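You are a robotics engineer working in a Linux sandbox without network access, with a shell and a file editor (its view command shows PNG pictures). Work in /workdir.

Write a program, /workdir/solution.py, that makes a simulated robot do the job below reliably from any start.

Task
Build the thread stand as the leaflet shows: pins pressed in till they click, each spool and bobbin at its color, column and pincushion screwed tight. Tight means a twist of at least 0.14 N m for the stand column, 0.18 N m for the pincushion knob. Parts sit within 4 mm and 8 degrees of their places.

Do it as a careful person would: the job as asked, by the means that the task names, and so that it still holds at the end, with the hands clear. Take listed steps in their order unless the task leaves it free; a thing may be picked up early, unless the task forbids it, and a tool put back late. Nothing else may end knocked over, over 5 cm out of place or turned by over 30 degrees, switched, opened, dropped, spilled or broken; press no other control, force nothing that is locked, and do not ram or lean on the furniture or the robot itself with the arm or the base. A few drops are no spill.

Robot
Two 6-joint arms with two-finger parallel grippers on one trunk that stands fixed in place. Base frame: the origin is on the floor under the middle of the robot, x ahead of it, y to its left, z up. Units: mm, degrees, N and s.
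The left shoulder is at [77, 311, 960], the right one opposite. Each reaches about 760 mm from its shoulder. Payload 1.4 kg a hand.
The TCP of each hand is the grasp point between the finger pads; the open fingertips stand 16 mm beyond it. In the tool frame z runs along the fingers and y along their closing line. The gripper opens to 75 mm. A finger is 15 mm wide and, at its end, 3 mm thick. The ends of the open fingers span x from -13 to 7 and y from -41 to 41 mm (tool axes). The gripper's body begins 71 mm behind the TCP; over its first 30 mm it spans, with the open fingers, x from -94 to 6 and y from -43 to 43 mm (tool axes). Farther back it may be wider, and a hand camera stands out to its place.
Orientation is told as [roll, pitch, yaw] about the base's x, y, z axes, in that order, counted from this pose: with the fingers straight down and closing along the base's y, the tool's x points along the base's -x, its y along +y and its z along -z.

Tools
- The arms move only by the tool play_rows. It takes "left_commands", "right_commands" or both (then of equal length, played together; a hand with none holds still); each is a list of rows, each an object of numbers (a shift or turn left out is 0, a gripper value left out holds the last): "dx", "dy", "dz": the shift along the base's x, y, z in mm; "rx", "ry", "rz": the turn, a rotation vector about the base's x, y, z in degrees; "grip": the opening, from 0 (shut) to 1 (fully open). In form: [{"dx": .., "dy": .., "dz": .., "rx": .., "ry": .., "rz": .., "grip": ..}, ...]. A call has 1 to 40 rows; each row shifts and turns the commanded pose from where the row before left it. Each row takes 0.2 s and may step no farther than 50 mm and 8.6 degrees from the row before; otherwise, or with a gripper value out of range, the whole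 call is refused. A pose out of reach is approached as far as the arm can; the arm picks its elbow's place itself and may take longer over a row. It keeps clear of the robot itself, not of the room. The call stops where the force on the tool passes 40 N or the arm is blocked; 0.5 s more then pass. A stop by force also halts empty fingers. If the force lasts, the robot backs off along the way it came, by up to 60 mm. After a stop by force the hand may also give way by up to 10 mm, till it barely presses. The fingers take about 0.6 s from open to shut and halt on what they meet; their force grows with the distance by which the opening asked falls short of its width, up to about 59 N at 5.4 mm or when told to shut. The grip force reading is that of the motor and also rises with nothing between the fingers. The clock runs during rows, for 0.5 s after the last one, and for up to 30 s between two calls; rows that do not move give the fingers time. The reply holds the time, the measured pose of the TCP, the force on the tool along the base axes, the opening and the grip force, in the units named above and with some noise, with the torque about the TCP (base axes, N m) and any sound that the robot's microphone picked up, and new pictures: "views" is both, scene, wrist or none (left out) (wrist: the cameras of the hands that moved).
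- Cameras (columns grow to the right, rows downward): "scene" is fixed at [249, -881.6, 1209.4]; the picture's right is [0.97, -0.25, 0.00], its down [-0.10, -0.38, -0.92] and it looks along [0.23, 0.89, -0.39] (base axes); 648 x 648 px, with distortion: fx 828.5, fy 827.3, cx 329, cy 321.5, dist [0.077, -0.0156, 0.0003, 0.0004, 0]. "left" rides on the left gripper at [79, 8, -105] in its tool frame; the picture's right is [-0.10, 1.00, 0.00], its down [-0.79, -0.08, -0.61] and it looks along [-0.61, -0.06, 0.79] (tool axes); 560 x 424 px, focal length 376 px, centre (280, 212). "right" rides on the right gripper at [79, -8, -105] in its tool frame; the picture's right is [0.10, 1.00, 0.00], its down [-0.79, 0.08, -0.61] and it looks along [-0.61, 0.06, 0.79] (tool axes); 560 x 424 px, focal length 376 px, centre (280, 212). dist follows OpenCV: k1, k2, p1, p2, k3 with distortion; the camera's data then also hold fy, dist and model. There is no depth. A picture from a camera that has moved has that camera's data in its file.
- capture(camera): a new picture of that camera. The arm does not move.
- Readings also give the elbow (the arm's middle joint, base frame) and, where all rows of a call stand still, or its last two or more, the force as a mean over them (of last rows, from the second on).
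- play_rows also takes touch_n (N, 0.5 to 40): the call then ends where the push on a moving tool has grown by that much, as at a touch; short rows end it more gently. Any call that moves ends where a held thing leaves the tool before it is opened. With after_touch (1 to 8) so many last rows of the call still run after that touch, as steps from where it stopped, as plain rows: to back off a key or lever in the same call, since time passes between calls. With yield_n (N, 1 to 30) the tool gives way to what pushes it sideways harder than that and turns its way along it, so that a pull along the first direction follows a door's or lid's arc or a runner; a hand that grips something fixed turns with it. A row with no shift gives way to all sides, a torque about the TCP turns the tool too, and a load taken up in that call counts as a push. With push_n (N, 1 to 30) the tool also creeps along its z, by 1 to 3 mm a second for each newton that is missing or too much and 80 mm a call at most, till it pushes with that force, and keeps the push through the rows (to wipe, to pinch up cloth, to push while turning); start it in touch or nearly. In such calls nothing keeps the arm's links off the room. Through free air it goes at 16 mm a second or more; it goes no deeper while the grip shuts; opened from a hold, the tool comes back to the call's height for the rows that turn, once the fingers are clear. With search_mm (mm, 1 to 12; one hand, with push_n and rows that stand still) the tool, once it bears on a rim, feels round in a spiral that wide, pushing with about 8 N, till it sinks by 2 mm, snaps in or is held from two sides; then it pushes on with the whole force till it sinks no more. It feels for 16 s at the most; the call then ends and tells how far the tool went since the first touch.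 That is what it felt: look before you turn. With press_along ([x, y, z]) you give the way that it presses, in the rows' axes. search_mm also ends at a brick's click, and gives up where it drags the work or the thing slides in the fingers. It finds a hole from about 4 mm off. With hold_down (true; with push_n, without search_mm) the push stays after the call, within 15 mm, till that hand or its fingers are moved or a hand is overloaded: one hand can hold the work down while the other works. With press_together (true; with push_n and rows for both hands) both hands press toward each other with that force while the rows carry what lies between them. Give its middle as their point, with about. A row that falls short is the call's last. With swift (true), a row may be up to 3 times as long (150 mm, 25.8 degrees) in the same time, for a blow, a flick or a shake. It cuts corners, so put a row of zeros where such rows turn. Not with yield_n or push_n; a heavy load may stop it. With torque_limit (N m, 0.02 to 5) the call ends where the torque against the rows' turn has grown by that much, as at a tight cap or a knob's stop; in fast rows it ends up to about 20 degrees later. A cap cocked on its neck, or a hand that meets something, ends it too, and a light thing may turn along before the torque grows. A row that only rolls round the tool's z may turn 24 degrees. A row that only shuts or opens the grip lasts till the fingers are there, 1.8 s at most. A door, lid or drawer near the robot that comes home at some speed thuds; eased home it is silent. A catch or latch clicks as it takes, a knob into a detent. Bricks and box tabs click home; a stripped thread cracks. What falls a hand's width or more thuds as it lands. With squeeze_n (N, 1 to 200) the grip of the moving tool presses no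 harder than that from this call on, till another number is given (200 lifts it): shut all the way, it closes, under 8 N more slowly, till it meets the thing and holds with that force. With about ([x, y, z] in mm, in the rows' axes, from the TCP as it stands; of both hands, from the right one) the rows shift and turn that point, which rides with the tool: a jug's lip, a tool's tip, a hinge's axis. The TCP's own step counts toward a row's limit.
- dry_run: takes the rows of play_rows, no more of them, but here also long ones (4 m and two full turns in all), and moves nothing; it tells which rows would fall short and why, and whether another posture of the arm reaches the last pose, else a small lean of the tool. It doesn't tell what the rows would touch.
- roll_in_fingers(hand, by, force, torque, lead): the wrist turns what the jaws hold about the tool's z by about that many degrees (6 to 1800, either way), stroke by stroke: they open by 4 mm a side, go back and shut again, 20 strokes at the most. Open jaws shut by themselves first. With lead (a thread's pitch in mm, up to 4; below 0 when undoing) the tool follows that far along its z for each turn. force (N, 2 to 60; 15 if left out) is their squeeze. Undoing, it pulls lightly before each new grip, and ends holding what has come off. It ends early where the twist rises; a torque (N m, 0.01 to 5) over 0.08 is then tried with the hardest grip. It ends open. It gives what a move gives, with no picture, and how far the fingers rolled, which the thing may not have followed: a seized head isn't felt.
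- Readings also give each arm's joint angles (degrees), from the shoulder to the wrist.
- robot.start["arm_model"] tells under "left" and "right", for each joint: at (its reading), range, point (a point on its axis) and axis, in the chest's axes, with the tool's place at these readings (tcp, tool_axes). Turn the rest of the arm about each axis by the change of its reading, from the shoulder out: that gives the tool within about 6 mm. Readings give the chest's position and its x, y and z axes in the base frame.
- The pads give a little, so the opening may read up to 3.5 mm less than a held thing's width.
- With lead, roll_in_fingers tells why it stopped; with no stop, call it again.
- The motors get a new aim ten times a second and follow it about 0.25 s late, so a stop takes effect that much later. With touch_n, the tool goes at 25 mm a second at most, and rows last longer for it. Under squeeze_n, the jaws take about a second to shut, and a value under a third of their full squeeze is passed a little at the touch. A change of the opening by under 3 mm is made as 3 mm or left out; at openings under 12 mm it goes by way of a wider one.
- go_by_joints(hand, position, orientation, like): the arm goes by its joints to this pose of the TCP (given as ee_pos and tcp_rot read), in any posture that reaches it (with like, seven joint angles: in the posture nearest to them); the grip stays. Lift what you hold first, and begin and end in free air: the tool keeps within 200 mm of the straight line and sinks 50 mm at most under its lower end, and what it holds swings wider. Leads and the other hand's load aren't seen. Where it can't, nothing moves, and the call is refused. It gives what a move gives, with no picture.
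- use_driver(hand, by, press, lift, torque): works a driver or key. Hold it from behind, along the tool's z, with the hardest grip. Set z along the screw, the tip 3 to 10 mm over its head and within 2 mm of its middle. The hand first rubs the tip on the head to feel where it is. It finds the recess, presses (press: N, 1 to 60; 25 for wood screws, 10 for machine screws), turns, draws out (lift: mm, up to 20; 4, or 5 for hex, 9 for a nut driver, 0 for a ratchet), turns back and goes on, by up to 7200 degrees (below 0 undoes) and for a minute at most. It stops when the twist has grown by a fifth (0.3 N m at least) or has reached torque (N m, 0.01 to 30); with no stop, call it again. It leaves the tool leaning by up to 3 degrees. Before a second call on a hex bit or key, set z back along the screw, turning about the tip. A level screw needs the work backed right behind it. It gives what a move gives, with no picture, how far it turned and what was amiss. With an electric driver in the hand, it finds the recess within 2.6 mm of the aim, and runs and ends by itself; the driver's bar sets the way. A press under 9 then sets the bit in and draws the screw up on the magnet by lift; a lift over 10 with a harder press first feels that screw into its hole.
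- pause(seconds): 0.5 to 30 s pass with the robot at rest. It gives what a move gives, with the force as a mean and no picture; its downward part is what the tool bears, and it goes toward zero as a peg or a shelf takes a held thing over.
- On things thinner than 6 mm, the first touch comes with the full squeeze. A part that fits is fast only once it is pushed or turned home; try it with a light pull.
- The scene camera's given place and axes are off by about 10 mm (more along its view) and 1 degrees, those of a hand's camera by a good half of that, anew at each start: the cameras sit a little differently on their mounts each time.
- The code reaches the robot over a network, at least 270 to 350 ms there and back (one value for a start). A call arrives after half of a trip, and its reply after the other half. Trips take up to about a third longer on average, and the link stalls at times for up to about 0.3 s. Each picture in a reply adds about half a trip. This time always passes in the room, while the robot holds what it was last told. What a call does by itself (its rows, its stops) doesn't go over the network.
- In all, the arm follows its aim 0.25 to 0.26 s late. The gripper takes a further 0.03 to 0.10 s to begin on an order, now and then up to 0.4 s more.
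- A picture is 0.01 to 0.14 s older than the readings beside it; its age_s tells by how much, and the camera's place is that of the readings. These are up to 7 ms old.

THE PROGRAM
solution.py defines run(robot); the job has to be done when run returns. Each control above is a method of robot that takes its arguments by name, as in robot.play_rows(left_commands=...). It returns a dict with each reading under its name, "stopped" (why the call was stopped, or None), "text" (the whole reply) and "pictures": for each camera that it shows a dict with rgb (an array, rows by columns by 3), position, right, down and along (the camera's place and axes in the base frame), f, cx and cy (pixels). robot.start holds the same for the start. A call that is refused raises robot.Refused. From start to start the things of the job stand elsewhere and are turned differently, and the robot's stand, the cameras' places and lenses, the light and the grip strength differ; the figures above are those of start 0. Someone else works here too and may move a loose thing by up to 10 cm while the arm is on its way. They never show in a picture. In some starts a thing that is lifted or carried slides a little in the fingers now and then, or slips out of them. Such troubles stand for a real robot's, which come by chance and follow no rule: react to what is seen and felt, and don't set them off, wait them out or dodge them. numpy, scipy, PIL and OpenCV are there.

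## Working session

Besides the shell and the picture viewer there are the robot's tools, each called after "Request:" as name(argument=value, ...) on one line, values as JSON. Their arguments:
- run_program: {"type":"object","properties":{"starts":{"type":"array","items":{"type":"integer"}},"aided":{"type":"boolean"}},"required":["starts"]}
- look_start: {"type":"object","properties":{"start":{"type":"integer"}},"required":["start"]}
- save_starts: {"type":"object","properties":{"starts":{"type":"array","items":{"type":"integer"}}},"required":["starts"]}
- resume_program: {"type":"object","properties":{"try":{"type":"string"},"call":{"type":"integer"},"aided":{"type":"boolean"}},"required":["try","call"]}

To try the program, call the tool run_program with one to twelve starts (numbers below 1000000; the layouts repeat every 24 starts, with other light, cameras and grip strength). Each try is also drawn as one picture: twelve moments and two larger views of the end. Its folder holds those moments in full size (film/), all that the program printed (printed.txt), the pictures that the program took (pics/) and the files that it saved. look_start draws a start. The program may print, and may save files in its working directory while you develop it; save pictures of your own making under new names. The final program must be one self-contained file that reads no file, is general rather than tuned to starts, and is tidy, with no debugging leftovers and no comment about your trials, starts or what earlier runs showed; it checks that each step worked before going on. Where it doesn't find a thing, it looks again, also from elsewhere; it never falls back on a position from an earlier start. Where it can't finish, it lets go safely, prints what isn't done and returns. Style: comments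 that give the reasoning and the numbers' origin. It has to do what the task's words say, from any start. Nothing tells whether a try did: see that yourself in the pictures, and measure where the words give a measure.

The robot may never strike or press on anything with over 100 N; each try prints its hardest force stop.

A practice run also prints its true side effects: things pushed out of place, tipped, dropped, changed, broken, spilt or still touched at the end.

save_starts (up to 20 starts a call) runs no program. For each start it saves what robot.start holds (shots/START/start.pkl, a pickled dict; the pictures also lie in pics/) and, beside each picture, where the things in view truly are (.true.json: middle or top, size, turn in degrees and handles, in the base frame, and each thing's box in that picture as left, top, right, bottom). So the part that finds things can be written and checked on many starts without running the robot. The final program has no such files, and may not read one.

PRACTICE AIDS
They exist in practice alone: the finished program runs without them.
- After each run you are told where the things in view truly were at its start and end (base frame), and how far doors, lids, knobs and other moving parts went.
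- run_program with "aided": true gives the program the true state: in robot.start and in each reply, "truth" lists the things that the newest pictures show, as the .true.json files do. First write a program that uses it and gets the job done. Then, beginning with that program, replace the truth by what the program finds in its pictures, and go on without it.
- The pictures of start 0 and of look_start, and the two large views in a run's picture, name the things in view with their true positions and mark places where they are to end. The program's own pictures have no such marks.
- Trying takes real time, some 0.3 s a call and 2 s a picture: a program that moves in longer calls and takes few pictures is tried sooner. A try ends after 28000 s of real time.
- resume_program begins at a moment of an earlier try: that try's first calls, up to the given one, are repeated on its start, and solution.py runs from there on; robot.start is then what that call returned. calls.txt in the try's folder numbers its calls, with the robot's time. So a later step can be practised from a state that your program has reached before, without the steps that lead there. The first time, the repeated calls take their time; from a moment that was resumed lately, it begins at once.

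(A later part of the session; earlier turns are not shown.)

Request:
run_program(starts=[142,140,132,144,134,135,147,149,150,151,131,133], aided=true)

```text
start 142: the program ran to its end; ended at 2732 s after 1291 calls; force stops 0; side effects: none; picture: runs/040_start142/film.png
truly, at the start (base frame, mm): thread stand base middle [518.0, 125.0, 767.0], turned -8.0 degrees; embroidery spool middle [595.0, 435.0, 780.0], turned 165.0 degrees; bobbin middle [490.0, 352.0, 764.0], turned 71.0 degrees; embroidery spool middle [526.0, 300.0, 780.0], turned -38.0 degrees; bobbin middle [549.0, 445.0, 764.0], turned 147.0 degrees; embroidery spool middle [611.0, 286.0, 780.0], turned -159.0 degrees; bobbin middle [474.0, 524.0, 756.0], turned -107.0 degrees; embroidery spool middle [573.0, 509.0, 772.0], turned 33.0 degrees; bobbin middle [495.0, 397.0, 764.0], turned -109.0 degrees; embroidery spool middle [600.0, 340.0, 780.0], turned 90.0 degrees; bobbin middle [480.0, 280.0, 764.0], turned 90.0 degrees; notions dish middle [471.0, -38.0, 765.0], turned -34.0 degrees; thimble middle [420.0, -240.0, 769.0], turned 93.0 degrees; spool pin middle [552.0, -65.0, 799.0], turned 93.0 degrees; spool pin middle [554.0, -102.0, 799.0], turned 93.0 degrees; spool pin middle [556.0, -139.0, 799.0], turned 93.0 degrees
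truly, at the end (base frame, mm): thread stand base middle [465.0, 105.0, 767.0], turned 27.0 degrees; embroidery spool middle [433.0, 58.0, 794.0], turned 160.0 degrees; bobbin middle [434.0, 57.0, 823.0], turned -6.0 degrees; embroidery spool middle [409.0, 108.0, 794.0], turned -62.0 degrees; bobbin middle [408.0, 108.0, 823.0], turned 70.0 degrees; embroidery spool middle [438.0, 156.0, 794.0], turned 137.0 degrees; bobbin middle [439.0, 156.0, 823.0], turned 172.0 degrees; embroidery spool middle [495.0, 153.0, 794.0], turned -82.0 degrees; bobbin middle [495.0, 153.0, 823.0], turned -171.0 degrees; embroidery spool middle [521.0, 102.0, 794.0], turned -36.0 degrees; bobbin middle [521.0, 102.0, 823.0], turned 45.0 degrees; notions dish middle [464.0, 105.0, 875.0], turned 72.0 degrees; thimble middle [490.0, 54.0, 783.0], turned 152.0 degrees; spool pin middle [434.0, 57.0, 798.0], turned 160.0 degrees; spool pin middle [522.0, 102.0, 798.0], turned -150.0 degrees; spool pin middle [496.0, 152.0, 798.0], turned -124.0 degrees

start 140: the program ran to its end; ended at 3525 s after 1742 calls; force stops 0; side effects: none; picture: runs/040_start140/film.png
truly, at the start (base frame, mm): thread stand base middle [489.0, 112.0, 767.0], turned -147.0 degrees; embroidery spool middle [609.0, 401.0, 763.0], turned 80.0 degrees; bobbin middle [406.0, 337.0, 764.0], turned 176.0 degrees; embroidery spool middle [490.0, 280.0, 780.0], turned 90.0 degrees; bobbin middle [490.0, 400.0, 764.0], turned 90.0 degrees; embroidery spool middle [550.0, 280.0, 780.0], turned 90.0 degrees; bobbin middle [470.0, 488.0, 764.0], turned -134.0 degrees; embroidery spool middle [544.0, 483.0, 780.0], turned 0.0 degrees; bobbin middle [430.0, 400.0, 764.0], turned 90.0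 degrees; embroidery spool middle [541.0, 342.0, 780.0], turned -73.0 degrees; bobbin middle [384.0, 308.0, 760.0], turned 88.0 degrees; notions dish middle [374.0, -63.0, 765.0], turned 86.0 degrees; thimble middle [466.0, -146.0, 769.0], turned -23.0 degrees; spool pin middle [516.0, -66.0, 799.0], turned 95.0 degrees; spool pin middle [519.0, -103.0, 799.0], turned 95.0 degrees; spool pin middle [523.0, -140.0, 799.0], turned 95.0 degrees
truly, at the end (base frame, mm): thread stand base middle [412.0, 127.0, 767.0], turned 3.0 degrees; embroidery spool middle [364.0, 97.0, 794.0], turned -21.0 degrees; bobbin middle [364.0, 96.0, 823.0], turned 41.0 degrees; embroidery spool middle [362.0, 153.0, 794.0], turned -95.0 degrees; bobbin middle [362.0, 153.0, 823.0], turned -46.0 degrees; embroidery spool middle [409.0, 183.0, 794.0], turned -12.0 degrees; bobbin middle [410.0, 184.0, 823.0], turned 84.0 degrees; embroidery spool middle [460.0, 159.0, 794.0], turned -154.0 degrees; bobbin middle [460.0, 158.0, 823.0], turned -33.0 degrees; embroidery spool middle [462.0, 102.0, 794.0], turned 94.0 degrees; notions dish middle [413.0, 127.0, 875.0], turned 37.0 degrees; thimble middle [415.0, 71.0, 783.0], turned 7.0 degrees; spool pin middle [409.0, 184.0, 798.0], turned -37.0 degrees; spool pin middle [361.0, 153.0, 798.0], turned -23.0 degrees; spool pin middle [364.0, 96.0, 798.0], turned 17.0 degrees; stand column middle [412.0, 127.0, 827.0], turned -84.0 degrees

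start 132: the program ran to its end; ended at 2291 s after 998 calls; force stops 0; side effects: none; picture: runs/040_start132/film.png
truly, at the start (base frame, mm): thread stand base middle [587.0, 143.0, 767.0], turned -94.0 degrees; embroidery spool middle [550.0, 400.0, 780.0], turned 90.0 degrees; bobbin middle [452.0, 320.0, 764.0], turned -95.0 degrees; embroidery spool middle [497.0, 299.0, 780.0], turned 119.0 degrees; bobbin middle [490.0, 400.0, 764.0], turned 90.0 degrees; embroidery spool middle [618.0, 262.0, 764.0], turned -91.0 degrees; bobbin middle [406.0, 446.0, 764.0], turned -43.0 degrees; embroidery spool middle [576.0, 475.0, 780.0], turned 1.0 degrees; bobbin middle [430.0, 400.0, 764.0], turned 90.0 degrees; embroidery spool middle [521.0, 354.0, 780.0], turned -76.0 degrees; bobbin middle [460.0, 243.0, 760.0], turned 128.0 degrees; notions dish middle [382.0, -43.0, 765.0], turned 150.0 degrees; thimble middle [487.0, -174.0, 769.0], turned -78.0 degrees; spool pin middle [527.0, -85.0, 799.0], turned 81.0 degrees; spool pin middle [522.0, -122.0, 799.0], turned 81.0 degrees; spool pin middle [516.0, -158.0, 799.0], turned 81.0 degrees
truly, at the end (base frame, mm): thread stand base middle [409.0, 125.0, 767.0], turned -18.0 degrees; embroidery spool middle [354.0, 112.0, 794.0], turned -100.0 degrees; bobbin middle [354.0, 112.0, 823.0], turned 61.0 degrees; embroidery spool middle [372.0, 166.0, 794.0], turned -128.0 degrees; bobbin middle [371.0, 166.0, 823.0], turned -133.0 degrees; embroidery spool middle [427.0, 178.0, 794.0], turned -38.0 degrees; bobbin middle [427.0, 179.0, 823.0], turned 91.0 degrees; embroidery spool middle [464.0, 136.0, 794.0], turned 146.0 degrees; embroidery spool middle [447.0, 83.0, 794.0],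 turned 68.0 degrees; bobbin middle [448.0, 82.0, 823.0], turned 10.0 degrees; notions dish middle [409.0, 124.0, 875.0], turned 179.0 degrees; thimble middle [393.0, 71.0, 783.0], turned -21.0 degrees; spool pin middle [354.0, 113.0, 797.0], turned 149.0 degrees; spool pin middle [448.0, 83.0, 798.0], turned -154.0 degrees; spool pin middle [427.0, 179.0, 798.0], turned -113.0 degrees; spool pin middle [371.0, 167.0, 798.0], turned -65.0 degrees

start 144: the program ran to its end; ended at 2642 s after 1316 calls; force stops 0; side effects: none; picture: runs/040_start144/film.png
truly, at the start (base frame, mm): thread stand base middle [519.0, 32.0, 767.0], turned 90.0 degrees; embroidery spool middle [646.0, 345.0, 772.0], turned -174.0 degrees; bobbin middle [502.0, 237.0, 764.0], turned 46.0 degrees; embroidery spool middle [540.0, 180.0, 780.0], turned 90.0 degrees; bobbin middle [540.0, 300.0, 764.0], turned 90.0 degrees; embroidery spool middle [609.0, 186.0, 780.0], turned 144.0 degrees; bobbin middle [522.0, 343.0, 764.0], turned 87.0 degrees; embroidery spool middle [564.0, 424.0, 763.0], turned -175.0 degrees; bobbin middle [451.0, 285.0, 764.0], turned 88.0 degrees; embroidery spool middle [616.0, 241.0, 780.0], turned 177.0 degrees; bobbin middle [480.0, 180.0, 764.0], turned 90.0 degrees; notions dish middle [519.0, -138.0, 765.0], turned -131.0 degrees; thimble middle [522.0, -342.0, 769.0], turned -97.0 degrees; spool pin middle [609.0, -201.0, 799.0], turned 73.0 degrees; spool pin middle [598.0, -236.0, 799.0], turned 73.0 degrees; spool pin middle [587.0, -271.0, 799.0], turned 73.0 degrees
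truly, at the end (base frame, mm): thread stand base middle [468.0, 22.0, 767.0], turned -83.0 degrees; embroidery spool middle [434.0, 66.0, 794.0], turned 92.0 degrees; bobbin middle [434.0, 67.0, 823.0], turned 14.0 degrees; embroidery spool middle [490.0, 74.0, 794.0], turned 11.0 degrees; bobbin middle [491.0, 74.0, 823.0], turned 57.0 degrees; embroidery spool middle [524.0, 28.0, 794.0], turned 1.0 degrees; bobbin middle [525.0, 29.0, 823.0], turned 46.0 degrees; embroidery spool middle [502.0, -23.0, 794.0], turned 171.0 degrees; bobbin middle [503.0, -23.0, 823.0], turned 62.0 degrees; embroidery spool middle [447.0, -30.0, 794.0], turned -162.0 degrees; bobbin middle [447.0, -30.0, 823.0], turned 73.0 degrees; notions dish middle [468.0, 22.0, 875.0], turned -125.0 degrees; thimble middle [412.0, 14.0, 783.0], turned -66.0 degrees; spool pin middle [434.0, 67.0, 798.0], turned -68.0 degrees; spool pin middle [503.0, -23.0, 798.0], turned -72.0 degrees; spool pin middle [525.0, 29.0, 798.0], turned -73.0 degrees

start 134: the program ran to its end; ended at 4874 s after 2615 calls; force stops 0; side effects: none; picture: runs/040_start134/film.png
truly, at the start (base frame, mm): thread stand base middle [528.0, 148.0, 767.0], turned 173.0 degrees; embroidery spool middle [562.0, 450.0, 780.0], turned 91.0 degrees; bobbin middle [408.0, 368.0, 761.0], turned 15.0 degrees; embroidery spool middle [465.0, 321.0, 780.0], turned -45.0 degrees; bobbin middle [481.0, 461.0, 764.0], turned -26.0 degrees; embroidery spool middle [565.0, 330.0, 780.0], turned 91.0 degrees; bobbin middle [421.0, 534.0, 764.0], turned -74.0 degrees; embroidery spool middle [566.0, 538.0, 780.0], turned 45.0 degrees; bobbin middle [425.0, 467.0, 764.0], turned -160.0 degrees; embroidery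 spool middle [502.0, 383.0, 780.0], turned 3.0 degrees; bobbin middle [410.0, 298.0, 761.0], turned 1.0 degrees; notions dish middle [410.0, -51.0, 765.0], turned 92.0 degrees; spool pin middle [512.0, -46.0, 799.0], turned 92.0 degrees; spool pin middle [513.0, -83.0, 799.0], turned 92.0 degrees; spool pin middle [515.0, -120.0, 799.0], turned 92.0 degrees; spool pin middle [516.0, -156.0, 799.0], turned 92.0 degrees
truly, at the end (base frame, mm): thread stand base middle [419.0, 129.0, 767.0], turned 160.0 degrees; embroidery spool middle [529.0, 141.0, 763.0], turned 103.0 degrees; bobbin middle [458.0, 140.0, 778.0], turned 107.0 degrees; embroidery spool middle [455.0, 86.0, 794.0], turned -113.0 degrees; bobbin middle [481.0, 461.0, 764.0], turned -26.0 degrees; embroidery spool middle [399.0, 76.0, 794.0], turned 150.0 degrees; bobbin middle [421.0, 534.0, 764.0], turned -74.0 degrees; embroidery spool middle [363.0, 120.0, 794.0], turned -97.0 degrees; bobbin middle [426.0, 467.0, 764.0], turned -160.0 degrees; embroidery spool middle [382.0, 173.0, 794.0], turned -41.0 degrees; bobbin middle [411.0, 298.0, 761.0], turned 1.0 degrees; notions dish middle [410.0, -51.0, 765.0], turned 92.0 degrees; spool pin middle [559.0, 148.0, 761.0], turned -135.0 degrees; spool pin middle [382.0, 173.0, 798.0], turned 112.0 degrees; spool pin middle [399.0, 75.0, 798.0], turned 121.0 degrees; spool pin middle [363.0, 119.0, 798.0], turned 108.0 degrees

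start 135: the program ran to its end; ended at 2530 s after 1110 calls; force stops 0; side effects: none; picture: runs/040_start135/film.png
truly, at the start (base frame, mm): thread stand base middle [617.0, -32.0, 767.0], turned -100.0 degrees; embroidery spool middle [606.0, 236.0, 780.0], turned 90.0 degrees; bobbin middle [487.0, 175.0, 764.0], turned 90.0 degrees; embroidery spool middle [528.0, 140.0, 780.0], turned -106.0 degrees; bobbin middle [546.0, 236.0, 764.0], turned 90.0 degrees; embroidery spool middle [626.0, 139.0, 780.0], turned -59.0 degrees; bobbin middle [473.0, 269.0, 764.0], turned 99.0 degrees; embroidery spool middle [592.0, 282.0, 780.0], turned 78.0 degrees; bobbin middle [486.0, 235.0, 764.0], turned 90.0 degrees; embroidery spool middle [598.0, 187.0, 780.0], turned 77.0 degrees; bobbin middle [470.0, 91.0, 764.0], turned -151.0 degrees; notions dish middle [438.0, -184.0, 765.0], turned -141.0 degrees; thimble middle [549.0, -411.0, 769.0], turned -19.0 degrees; spool pin middle [570.0, -223.0, 799.0], turned 91.0 degrees; spool pin middle [570.0, -260.0, 799.0], turned 91.0 degrees; spool pin middle [571.0, -297.0, 799.0], turned 91.0 degrees
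truly, at the end (base frame, mm): thread stand base middle [445.0, -31.0, 767.0], turned -12.0 degrees; embroidery spool middle [391.0, -50.0, 794.0], turned -158.0 degrees; bobbin middle [391.0, -49.0, 823.0], turned -177.0 degrees; embroidery spool middle [402.0, 6.0, 794.0], turned -165.0 degrees; bobbin middle [402.0, 6.0, 823.0], turned 163.0 degrees; embroidery spool middle [456.0, 25.0, 794.0], turned -138.0 degrees; bobbin middle [456.0, 25.0, 823.0], turned 0.0 degrees; embroidery spool middle [499.0, -13.0, 794.0], turned -44.0 degrees; bobbin middle [499.0, -13.0, 823.0], turned -34.0 degrees; embroidery spool middle [488.0, -68.0, 794.0], turned -158.0 degrees; bobbin middle [488.0, -69.0, 823.0], turned 92.0 degrees; notions dish middle [444.0, -31.0, 875.0], turned -43.0 degrees; thimble middle [434.0, -87.0, 783.0], turned 55.0 degrees; spool pin middle [403.0, 7.0, 798.0], turned -124.0 degrees; spool pin middle [391.0, -49.0, 798.0], turned -105.0 degrees; spool pin middle [457.0, 25.0, 798.0], turned -95.0 degrees

start 147: the program ran to its end; ended at 2678 s after 1338 calls; force stops 0; side effects: none; picture: runs/040_start147/film.png
truly, at the start (base frame, mm): thread stand base middle [535.0, 5.0, 767.0], turned -95.0 degrees; embroidery spool middle [480.0, 296.0, 780.0], turned 86.0 degrees; bobbin middle [356.0, 244.0, 764.0], turned 86.0 degrees; embroidery spool middle [412.0, 180.0, 780.0], turned 86.0 degrees; bobbin middle [420.0, 300.0, 764.0], turned 86.0 degrees; embroidery spool middle [472.0, 176.0, 780.0], turned 86.0 degrees; bobbin middle [382.0, 341.0, 764.0], turned 7.0 degrees; embroidery spool middle [549.0, 338.0, 772.0], turned 16.0 degrees; bobbin middle [360.0, 304.0, 764.0], turned 86.0 degrees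; embroidery spool middle [476.0, 236.0, 780.0], turned 86.0 degrees; bobbin middle [352.0, 184.0, 764.0], turned 86.0 degrees; notions dish middle [330.0, -185.0, 765.0], turned 4.0 degrees; thimble middle [455.0, -279.0, 769.0], turned -140.0 degrees; spool pin middle [489.0, -169.0, 799.0], turned 89.0 degrees; spool pin middle [488.0, -206.0, 799.0], turned 89.0 degrees; spool pin middle [487.0, -243.0, 799.0], turned 89.0 degrees
truly, at the end (base frame, mm): thread stand base middle [381.0, 16.0, 767.0], turned -102.0 degrees; embroidery spool middle [364.0, 70.0, 794.0], turned 18.0 degrees; bobbin middle [363.0, 71.0, 823.0], turned 32.0 degrees; embroidery spool middle [419.0, 59.0, 794.0], turned 157.0 degrees; bobbin middle [419.0, 59.0, 823.0], turned 61.0 degrees; embroidery spool middle [437.0, 5.0, 794.0], turned 76.0 degrees; bobbin middle [437.0, 5.0, 823.0], turned -73.0 degrees; embroidery spool middle [399.0, -38.0, 794.0], turned -79.0 degrees; bobbin middle [399.0, -38.0, 823.0], turned 41.0 degrees; embroidery spool middle [343.0, -25.0, 794.0], turned -51.0 degrees; bobbin middle [343.0, -26.0, 823.0], turned 23.0 degrees; notions dish middle [381.0, 17.0, 875.0], turned 43.0 degrees; thimble middle [325.0, 28.0, 783.0], turned -118.0 degrees; spool pin middle [419.0, 59.0, 804.0], turned 104.0 degrees; spool pin middle [437.0, 4.0, 798.0], turned 80.0 degrees; spool pin middle [343.0, -26.0, 798.0], turned 120.0 degrees

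start 149: the program ran to its end; ended at 2709 s after 1038 calls; force stops 0; side effects: none; picture: runs/040_start149/film.png
truly, at the start (base frame, mm): thread stand base middle [620.0, 9.0, 767.0], turned 16.0 degrees; embroidery spool middle [648.0, 288.0, 772.0], turned 16.0 degrees; bobbin middle [480.0, 240.0, 764.0], turned 90.0 degrees; embroidery spool middle [525.0, 214.0, 780.0], turned 135.0 degrees; bobbin middle [516.0, 337.0, 764.0], turned 100.0 degrees; embroidery spool middle [629.0, 185.0, 780.0], turned -37.0 degrees; bobbin middle [495.0, 421.0, 756.0], turned 83.0 degrees; embroidery spool middle [593.0, 422.0, 772.0], turned -53.0 degrees; bobbin middle [454.0, 321.0, 764.0], turned 72.0 degrees; embroidery spool middle [589.0, 233.0, 780.0], turned 16.0 degrees; bobbin middle [492.0, 167.0, 764.0], turned 34.0 degrees; notions dish middle [448.0, -151.0, 765.0], turned -131.0 degrees; thimble middle [544.0, -374.0, 769.0], turned 179.0 degrees; spool pin middle [568.0, -191.0, 799.0], turned 88.0 degrees; spool pin middle [566.0, -228.0, 799.0], turned 88.0 degrees; spool pin middle [565.0, -265.0, 799.0], turned 88.0 degrees
truly, at the end (base frame, mm): thread stand base middle [452.0, 1.0, 767.0], turned -165.0 degrees; embroidery spool middle [492.0, 41.0, 794.0], turned -158.0 degrees; bobbin middle [492.0, 41.0, 823.0], turned 68.0 degrees; embroidery spool middle [508.0, -15.0, 794.0], turned -32.0 degrees; bobbin middle [500.0, -7.0, 823.0], turned 61.0 degrees; embroidery spool middle [467.0, -55.0, 794.0], turned 107.0 degrees; bobbin middle [495.0, 421.0, 756.0], turned 83.0 degrees; embroidery spool middle [411.0, -38.0, 794.0], turned -45.0 degrees; bobbin middle [454.0, 321.0, 764.0], turned 72.0 degrees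; embroidery spool middle [398.0, 16.0, 794.0], turned -17.0 degrees; bobbin middle [492.0, 167.0, 764.0], turned 34.0 degrees; notions dish middle [448.0, -152.0, 765.0], turned -131.0 degrees; thimble middle [543.0, -375.0, 769.0], turned 179.0 degrees; spool pin middle [509.0, -15.0, 803.0], turned 166.0 degrees; spool pin middle [412.0, -39.0, 798.0], turned -30.0 degrees; spool pin middle [397.0, 16.0, 798.0], turned -20.0 degrees

start 150: the program ran to its end; ended at 2272 s after 1063 calls; force stops 0; side effects: none; picture: runs/040_start150/film.png
truly, at the start (base frame, mm): thread stand base middle [552.0, 80.0, 767.0], turned -164.0 degrees; embroidery spool middle [550.0, 350.0, 780.0], turned 90.0 degrees; bobbin middle [430.0, 290.0, 764.0], turned 90.0 degrees; embroidery spool middle [494.0, 240.0, 780.0], turned -33.0 degrees; bobbin middle [490.0, 350.0, 764.0], turned 90.0 degrees; embroidery spool middle [607.0, 223.0, 763.0], turned 87.0 degrees; bobbin middle [466.0, 425.0, 764.0], turned -136.0 degrees; embroidery spool middle [556.0, 475.0, 772.0], turned 117.0 degrees; bobbin middle [430.0, 329.0, 764.0], turned -57.0 degrees; embroidery spool middle [516.0, 302.0, 780.0], turned -142.0 degrees; bobbin middle [417.0, 201.0, 764.0], turned 118.0 degrees; notions dish middle [450.0, -120.0, 765.0], turned 61.0 degrees; thimble middle [388.0, -311.0, 769.0], turned -51.0 degrees; spool pin middle [527.0, -130.0, 799.0], turned 87.0 degrees; spool pin middle [525.0, -167.0, 799.0], turned 87.0 degrees; spool pin middle [524.0, -204.0, 799.0], turned 87.0 degrees
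truly, at the end (base frame, mm): thread stand base middle [453.0, 62.0, 767.0], turned 121.0 degrees; embroidery spool middle [503.0, 34.0, 794.0], turned 39.0 degrees; bobbin middle [503.0, 35.0, 823.0], turned 39.0 degrees; embroidery spool middle [453.0, 5.0, 794.0], turned -137.0 degrees; bobbin middle [454.0, 6.0, 823.0], turned -38.0 degrees; embroidery spool middle [404.0, 33.0, 794.0], turned 1.0 degrees; bobbin middle [404.0, 33.0, 823.0], turned 93.0 degrees; embroidery spool middle [404.0, 91.0, 794.0], turned 51.0 degrees; bobbin middle [404.0, 90.0, 823.0], turned -172.0 degrees; embroidery spool middle [453.0, 119.0, 794.0], turned 115.0 degrees; bobbin middle [453.0, 119.0, 823.0], turned 15.0 degrees; notions dish middle [454.0, 63.0, 875.0], turned -149.0 degrees; thimble middle [503.0, 90.0, 783.0], turned -159.0 degrees; spool pin middle [503.0, 34.0, 798.0], turned 71.0 degrees; spool pin middle [454.0, 5.0, 798.0], turned 8.0 degrees; spool pin middle [453.0, 119.0, 798.0], turned 60.0 degrees

start 151: the program ran to its end; ended at 1205 s after 481 calls; force stops 0; side effects: stand pin3 is still touched; picture: runs/040_start151/film.png
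truly, at the start (base frame, mm): thread stand base middle [561.0, 56.0, 767.0], turned 59.0 degrees; embroidery spool middle [607.0, 331.0, 763.0], turned 78.0 degrees; bobbin middle [414.0, 296.0, 764.0], turned 82.0 degrees; embroidery spool middle [466.0, 228.0, 780.0], turned 82.0 degrees; bobbin middle [490.0, 398.0, 764.0], turned 48.0 degrees; embroidery spool middle [553.0, 243.0, 780.0], turned 152.0 degrees; bobbin middle [481.0, 447.0, 760.0], turned -144.0 degrees; embroidery spool middle [542.0, 464.0, 763.0], turned -9.0 degrees; bobbin middle [467.0, 358.0, 764.0], turned -72.0 degrees; embroidery spool middle [504.0, 278.0, 780.0], turned -106.0 degrees; bobbin middle [422.0, 243.0, 764.0], turned -103.0 degrees; notions dish middle [380.0, -105.0, 765.0], turned 179.0 degrees; thimble middle [482.0, -108.0, 769.0], turned -164.0 degrees; spool pin middle [522.0, -122.0, 799.0], turned 93.0 degrees; spool pin middle [524.0, -159.0, 799.0], turned 93.0 degrees; spool pin middle [526.0, -196.0, 799.0], turned 93.0 degrees
truly, at the end (base frame, mm): thread stand base middle [404.0, -34.0, 780.0], turned 135.0 degrees; embroidery spool middle [607.0, 331.0, 763.0], turned 78.0 degrees; bobbin middle [414.0, 296.0, 764.0], turned 82.0 degrees; embroidery spool middle [466.0, 228.0, 780.0], turned 82.0 degrees; bobbin middle [490.0, 398.0, 764.0], turned 48.0 degrees; embroidery spool middle [553.0, 243.0, 780.0], turned 152.0 degrees; bobbin middle [481.0, 447.0, 760.0], turned -144.0 degrees; embroidery spool middle [542.0, 464.0, 763.0], turned -9.0 degrees; bobbin middle [467.0, 358.0, 764.0], turned -72.0 degrees; embroidery spool middle [504.0, 278.0, 780.0], turned -106.0 degrees; bobbin middle [422.0, 243.0, 764.0], turned -103.0 degrees;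 notions dish middle [383.0, -106.0, 770.0], turned -171.0 degrees; thimble middle [507.0, -62.0, 758.0], turned -170.0 degrees; spool pin middle [348.0, -14.0, 806.0], turned -140.0 degrees; spool pin middle [458.0, -44.0, 813.0], turned 172.0 degrees; spool pin middle [248.0, -444.0, 956.0], turned 100.0 degrees

start 131: the program ran to its end; ended at 2187 s after 1006 calls; force stops 1, the hardest at 40 N; side effects: none; picture: runs/040_start131/film.png
truly, at the start (base frame, mm): thread stand base middle [490.0, 59.0, 767.0], turned 95.0 degrees; embroidery spool middle [512.0, 350.0, 780.0], turned 167.0 degrees; bobbin middle [382.0, 284.0, 764.0], turned 85.0 degrees; embroidery spool middle [423.0, 258.0, 780.0], turned -74.0 degrees; bobbin middle [454.0, 371.0, 764.0], turned 136.0 degrees; embroidery spool middle [476.0, 240.0, 780.0], turned 61.0 degrees; bobbin middle [390.0, 472.0, 756.0], turned 7.0 degrees; embroidery spool middle [573.0, 416.0, 763.0], turned -94.0 degrees; bobbin middle [388.0, 320.0, 764.0], turned 65.0 degrees; embroidery spool middle [502.0, 288.0, 780.0], turned 170.0 degrees; bobbin middle [351.0, 236.0, 764.0], turned 58.0 degrees; notions dish middle [322.0, -110.0, 765.0], turned -162.0 degrees; thimble middle [435.0, -311.0, 769.0], turned -113.0 degrees; spool pin middle [477.0, -134.0, 799.0], turned 88.0 degrees; spool pin middle [475.0, -171.0, 799.0], turned 88.0 degrees; spool pin middle [474.0, -208.0, 799.0], turned 88.0 degrees
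truly, at the end (base frame, mm): thread stand base middle [367.0, 47.0, 767.0], turned 87.0 degrees; embroidery spool middle [392.0, -3.0, 794.0], turned 124.0 degrees; bobbin middle [392.0, -3.0, 823.0], turned 109.0 degrees; embroidery spool middle [335.0, 1.0, 794.0], turned 156.0 degrees; bobbin middle [336.0, 0.0, 823.0], turned 73.0 degrees; embroidery spool middle [309.0, 51.0, 794.0], turned -66.0 degrees; bobbin middle [309.0, 51.0, 823.0], turned -69.0 degrees; embroidery spool middle [340.0, 99.0, 794.0], turned 30.0 degrees; bobbin middle [341.0, 98.0, 823.0], turned 19.0 degrees; embroidery spool middle [397.0, 95.0, 794.0], turned 61.0 degrees; bobbin middle [398.0, 95.0, 823.0], turned 35.0 degrees; notions dish middle [367.0, 48.0, 875.0], turned 159.0 degrees; thimble middle [423.0, 45.0, 783.0], turned -101.0 degrees; spool pin middle [398.0, 95.0, 798.0], turned 114.0 degrees; spool pin middle [341.0, 98.0, 798.0], turned 165.0 degrees; spool pin middle [310.0, 51.0, 798.0], turned 151.0 degrees

start 133: the program ran to its end; ended at 2108 s after 965 calls; force stops 0; side effects: none; picture: runs/040_start133/film.png
truly, at the start (base frame, mm): thread stand base middle [439.0, 111.0, 767.0], turned -105.0 degrees; embroidery spool middle [546.0, 390.0, 780.0], turned 64.0 degrees; bobbin middle [425.0, 345.0, 764.0], turned 82.0 degrees; embroidery spool middle [440.0, 293.0, 780.0], turned -155.0 degrees; bobbin middle [492.0, 386.0, 764.0], turned 85.0 degrees; embroidery spool middle [535.0, 269.0, 780.0], turned 82.0 degrees; bobbin middle [424.0, 476.0, 764.0], turned -53.0 degrees; embroidery spool middle [516.0, 438.0, 780.0], turned 147.0 degrees; bobbin middle [414.0, 421.0, 764.0], turned 57.0 degrees; embroidery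 spool middle [519.0, 339.0, 780.0], turned -11.0 degrees; bobbin middle [350.0, 287.0, 756.0], turned -170.0 degrees; notions dish middle [368.0, -122.0, 765.0], turned 25.0 degrees; thimble middle [445.0, -230.0, 769.0], turned 169.0 degrees; spool pin middle [482.0, -98.0, 799.0], turned 93.0 degrees; spool pin middle [483.0, -135.0, 799.0], turned 93.0 degrees; spool pin middle [485.0, -172.0, 799.0], turned 93.0 degrees
truly, at the end (base frame, mm): thread stand base middle [363.0, 73.0, 767.0], turned -140.0 degrees; embroidery spool middle [383.0, 126.0, 794.0], turned -61.0 degrees; bobbin middle [382.0, 126.0, 823.0], turned 29.0 degrees; embroidery spool middle [419.0, 83.0, 794.0], turned -172.0 degrees; bobbin middle [419.0, 83.0, 823.0], turned 32.0 degrees; embroidery spool middle [400.0, 30.0, 794.0], turned 25.0 degrees; bobbin middle [400.0, 29.0, 823.0], turned -141.0 degrees; embroidery spool middle [344.0, 19.0, 794.0], turned 50.0 degrees; bobbin middle [344.0, 19.0, 823.0], turned -29.0 degrees; embroidery spool middle [308.0, 62.0, 794.0], turned -159.0 degrees; bobbin middle [307.0, 62.0, 823.0], turned 119.0 degrees; notions dish middle [363.0, 72.0, 875.0], turned -69.0 degrees; thimble middle [327.0, 116.0, 783.0], turned -105.0 degrees; spool pin middle [383.0, 127.0, 797.0], turned 123.0 degrees; spool pin middle [400.0, 29.0, 798.0], turned 124.0 degrees; spool pin middle [344.0, 19.0, 798.0], turned 137.0 degrees
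```

```bash
cd /workdir; python dev/sm.py 040 | cut -c1-1250
```

```text
040_start131 |col T0.40|pin|pin STOP: stopped in row 2 (right hand): the forc h=8.5p80|pin|pin|pin|rspo|yspo|gspo slidp141|bspo put|bspo|pspo|rbobx2 h=-1.6p186|ybob h=-1.6p196|gbob|bbobx2|pbob|thi missx2|dis|cush T0.43|drag t2187 cpu204
040_start132 |col T0.39|pin|pin|pin h=8.7p90|pin turn60|pin turn60|rspo slidp128|yspo slidp139|gspo put|gspo|bspo|pspo|rbobx2 looks1|ybob looks1|gbob h=-1.9p216|bbobx2|pbob|thi turn150x2|dis|cush T0.43|drag t2290 cpu241
040_start133 |col T0.56|pin|pin|pin|pin h=8.5p108|pin h=8.3p119|rspo|yspo|gspo|bspo|pspo|rbob h=-2.0p184|ybobx2 looks1|gbobx2|bbob|pbob h=-1.9p231|thix2|dis slidp247|cushx2 T0.45|drag h=2.6p287 h=1.8p287 t2108 cpu195
040_start134 |col T0.39|pin STOP: stopped in row 13 (right hand): the hel <pin is not in its place p68>|pin miss slidp80 noclick slidp85 <pin has tipped in fingers p85>|pin put h=9.4p101|pin x2|pin h=9.1p127|pin turn30|pin miss noclick h=4.3p160 noclick noclick noclick top top h=3.7p165 looks1|rspo <red spool does not go into its place p198>|rspo <red spool does not go into its place p228>|rspo <red spool does not go into its place p254>|rspo putx2|yspo|gspo slidp287 <green spool does not go into its place p333>|gspox9|bspo <blue spool is not where it was p370>|bspo miss put|bspo slidp389x3|pspo|rbob STOP: stopped in row 4 (left hand): the held  <red bobbin is not in its place p432>|rbob miss put|rbob <red bobbin has tipped in fingers p452>|rbobx2 <red bobbin is not in its place p469>|rbob miss miss miss miss miss <red bobbin is nowhere to be seen p495>|rbob miss miss miss miss miss <red bobbin is nowhere to be seen p517>|rbob miss miss miss miss <red bobbin is nowhere to be seen p537>|rbob miss miss miss miss miss <red bobbin is nowhere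 to be seen p559>|rbob miss miss miss miss <red bobbin is nowhere to be seen p579>|rbob miss miss miss miss <red bobbin is nowhere to be seen p599>|rbob miss miss miss miss miss <red bobbin is nowh
040_start135 |col T0.40|pin|pin|pin|pin x5|pin x2 h=9.1p125|rspo|yspo turn180|gspo|bspo|pspo turn180 slidp182|rbob|ybob|gbob turn150|bbob|pbob|thi turn60x3|dis|cushx2 T0.44|drag h=-1.6p307 t2530 cpu229
040_start140 |colx6 T0.40|pin h=9.1p81|pin h=9.4p95|pin h=9.1p107|pin turn30|pin turn60 noclick <right arm was stopped: row 2 (row 2: arm is stretched; short p142>|pin <pin is not in its place p146>|pin slidp147 noclick <pin does not go into its place p180>|pin slidp182 <pin has tipped in fingers p183>|pin x4|rspo put|rspo|yspo miss|gspo|bspo|pspo|rbob|ybob looks1|gbob h=-1.8p301|bbob|pbob put|pbobx2 looks1|thi turn60x2|dis slidp355|cushx4 <pincushion is not where it was p391>|cush looks1 T0.44|drag t3525 cpu255
040_start142 |colx4 T0.47|pin|pin turn60 noclick <pin has tipped in fingers p94>|pin <base is not where it was p96>|pin <base is not where it was p98>|pin slidp99 h=-1.6p104|pin turn30 h=9.5p121|pin turn60 x2 h=-1.6p139|pin turn60|rspo turn90 slidp164 slidp165|yspo|gspo|bspo slidp196|pspo|rbobx2 looks1|ybobx2|gbob|bbob h=-1.8p259|pbobx2 looks1|thi turn30x2|dis|cushx4 T0.43|drag h=1.7p343 t2732 cpu223
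040_start144 |col T0.50|pin noclick <pin has tipped in fingers p69>|pin slidp71 x2|pin|pin x5|pin h=9.3p119|pin turn120 h=9.3p135|rspo|yspo|gspo miss|bspo put|bspo|pspo turn60x2|rbob h=-1.6p225|ybob|gbob|bbob|pbob|thix10|dis slidp301x2|cush T0.45|drag t2642 cpu232
040_start147 |col T0.41|pin h=8.4p68|pin <pin does not go into its place p103>|pin|pin h=8.9p120|pin|pin h=8.3p143|rspo|yspox2|gspo|bspo|pspox2|rbob|ybobx4 <yellow bobbin is not in its place p237>|ybob miss|gbobx2 h=-1.8p265|bbob h=1.9p275|pbob h=-1.9p285|thix2|dis|cush T0.47|drag t2678 cpu229
040_start149 |col T0.49|pin slidp66 <pin has tipped in fingers p66>|pin <pin does not come down where it should p68>|pin <pin does not come down where it should p71>|pin <pin does not come down where it should p74>|pin <pin does not come down where it should p77>|pin put|pin|pin|pin h=8.3p124|pin put|pin noclick h=4.2p142 h=3.5p143 noclick h=3.7p144 noclick noclick top top h=3.4p146|rspo|yspo|gspo|bspo turn150|pspo h=1.6p203|rbobx2|ybobx4 <yellow bobbin is not in its place p237>|ybob miss miss miss <yellow bobbin is nowhere to be seen p259>|ybob miss miss <yellow bobbin is nowhere to be seen p275>|ybob miss <yellow bobbin is nowhere to be seen p289>|ybob miss miss <yellow bobbin is nowhere to be seen p305>|ybob miss <yellow bobbin is nowhere to be seen p319>|ybob miss miss miss miss <yellow bobbin is nowhere to be seen p339>|ybob miss miss miss <yellow bobbin is nowhere to be seen p357>|ybob miss miss miss <yellow bobbin is nowhere to be seen p375>|ybob miss <yellow bobbin is nowhere to be seen p389> t2709 cpu238
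040_start150 |colx2 T0.45|pin|pin|pin|pin x2|pin h=8.3p122|rspo slidp128|yspo slidp138|gspo put|gspo|bspo|pspo|rbob|ybob h=-1.7p201|gbob h=-2.0p213|bbob miss h=-1.8p229|pbob h=-2.2p239|thix3|dis slidp257|cush T0.46|drag t2272 cpu209
040_start151 |col T0.51|pin h=-1.7p68|pin x4|pin noclick <pin has tipped in fingers p107>|pin <base is not where it was p109> <base was lost from sight p113> <base was lost from sight p117> <base was lost from sight p121> <base was lost from sight p125> <base was lost from sight p129> <base was lost from sight p133> <base was lost from sight p137> <base was lost from sight p141> <base was lost from sight p145> <base was lost from sight p149> <base was lost from sight p153> <base was lost from sight p157> t1204 cpu155
```

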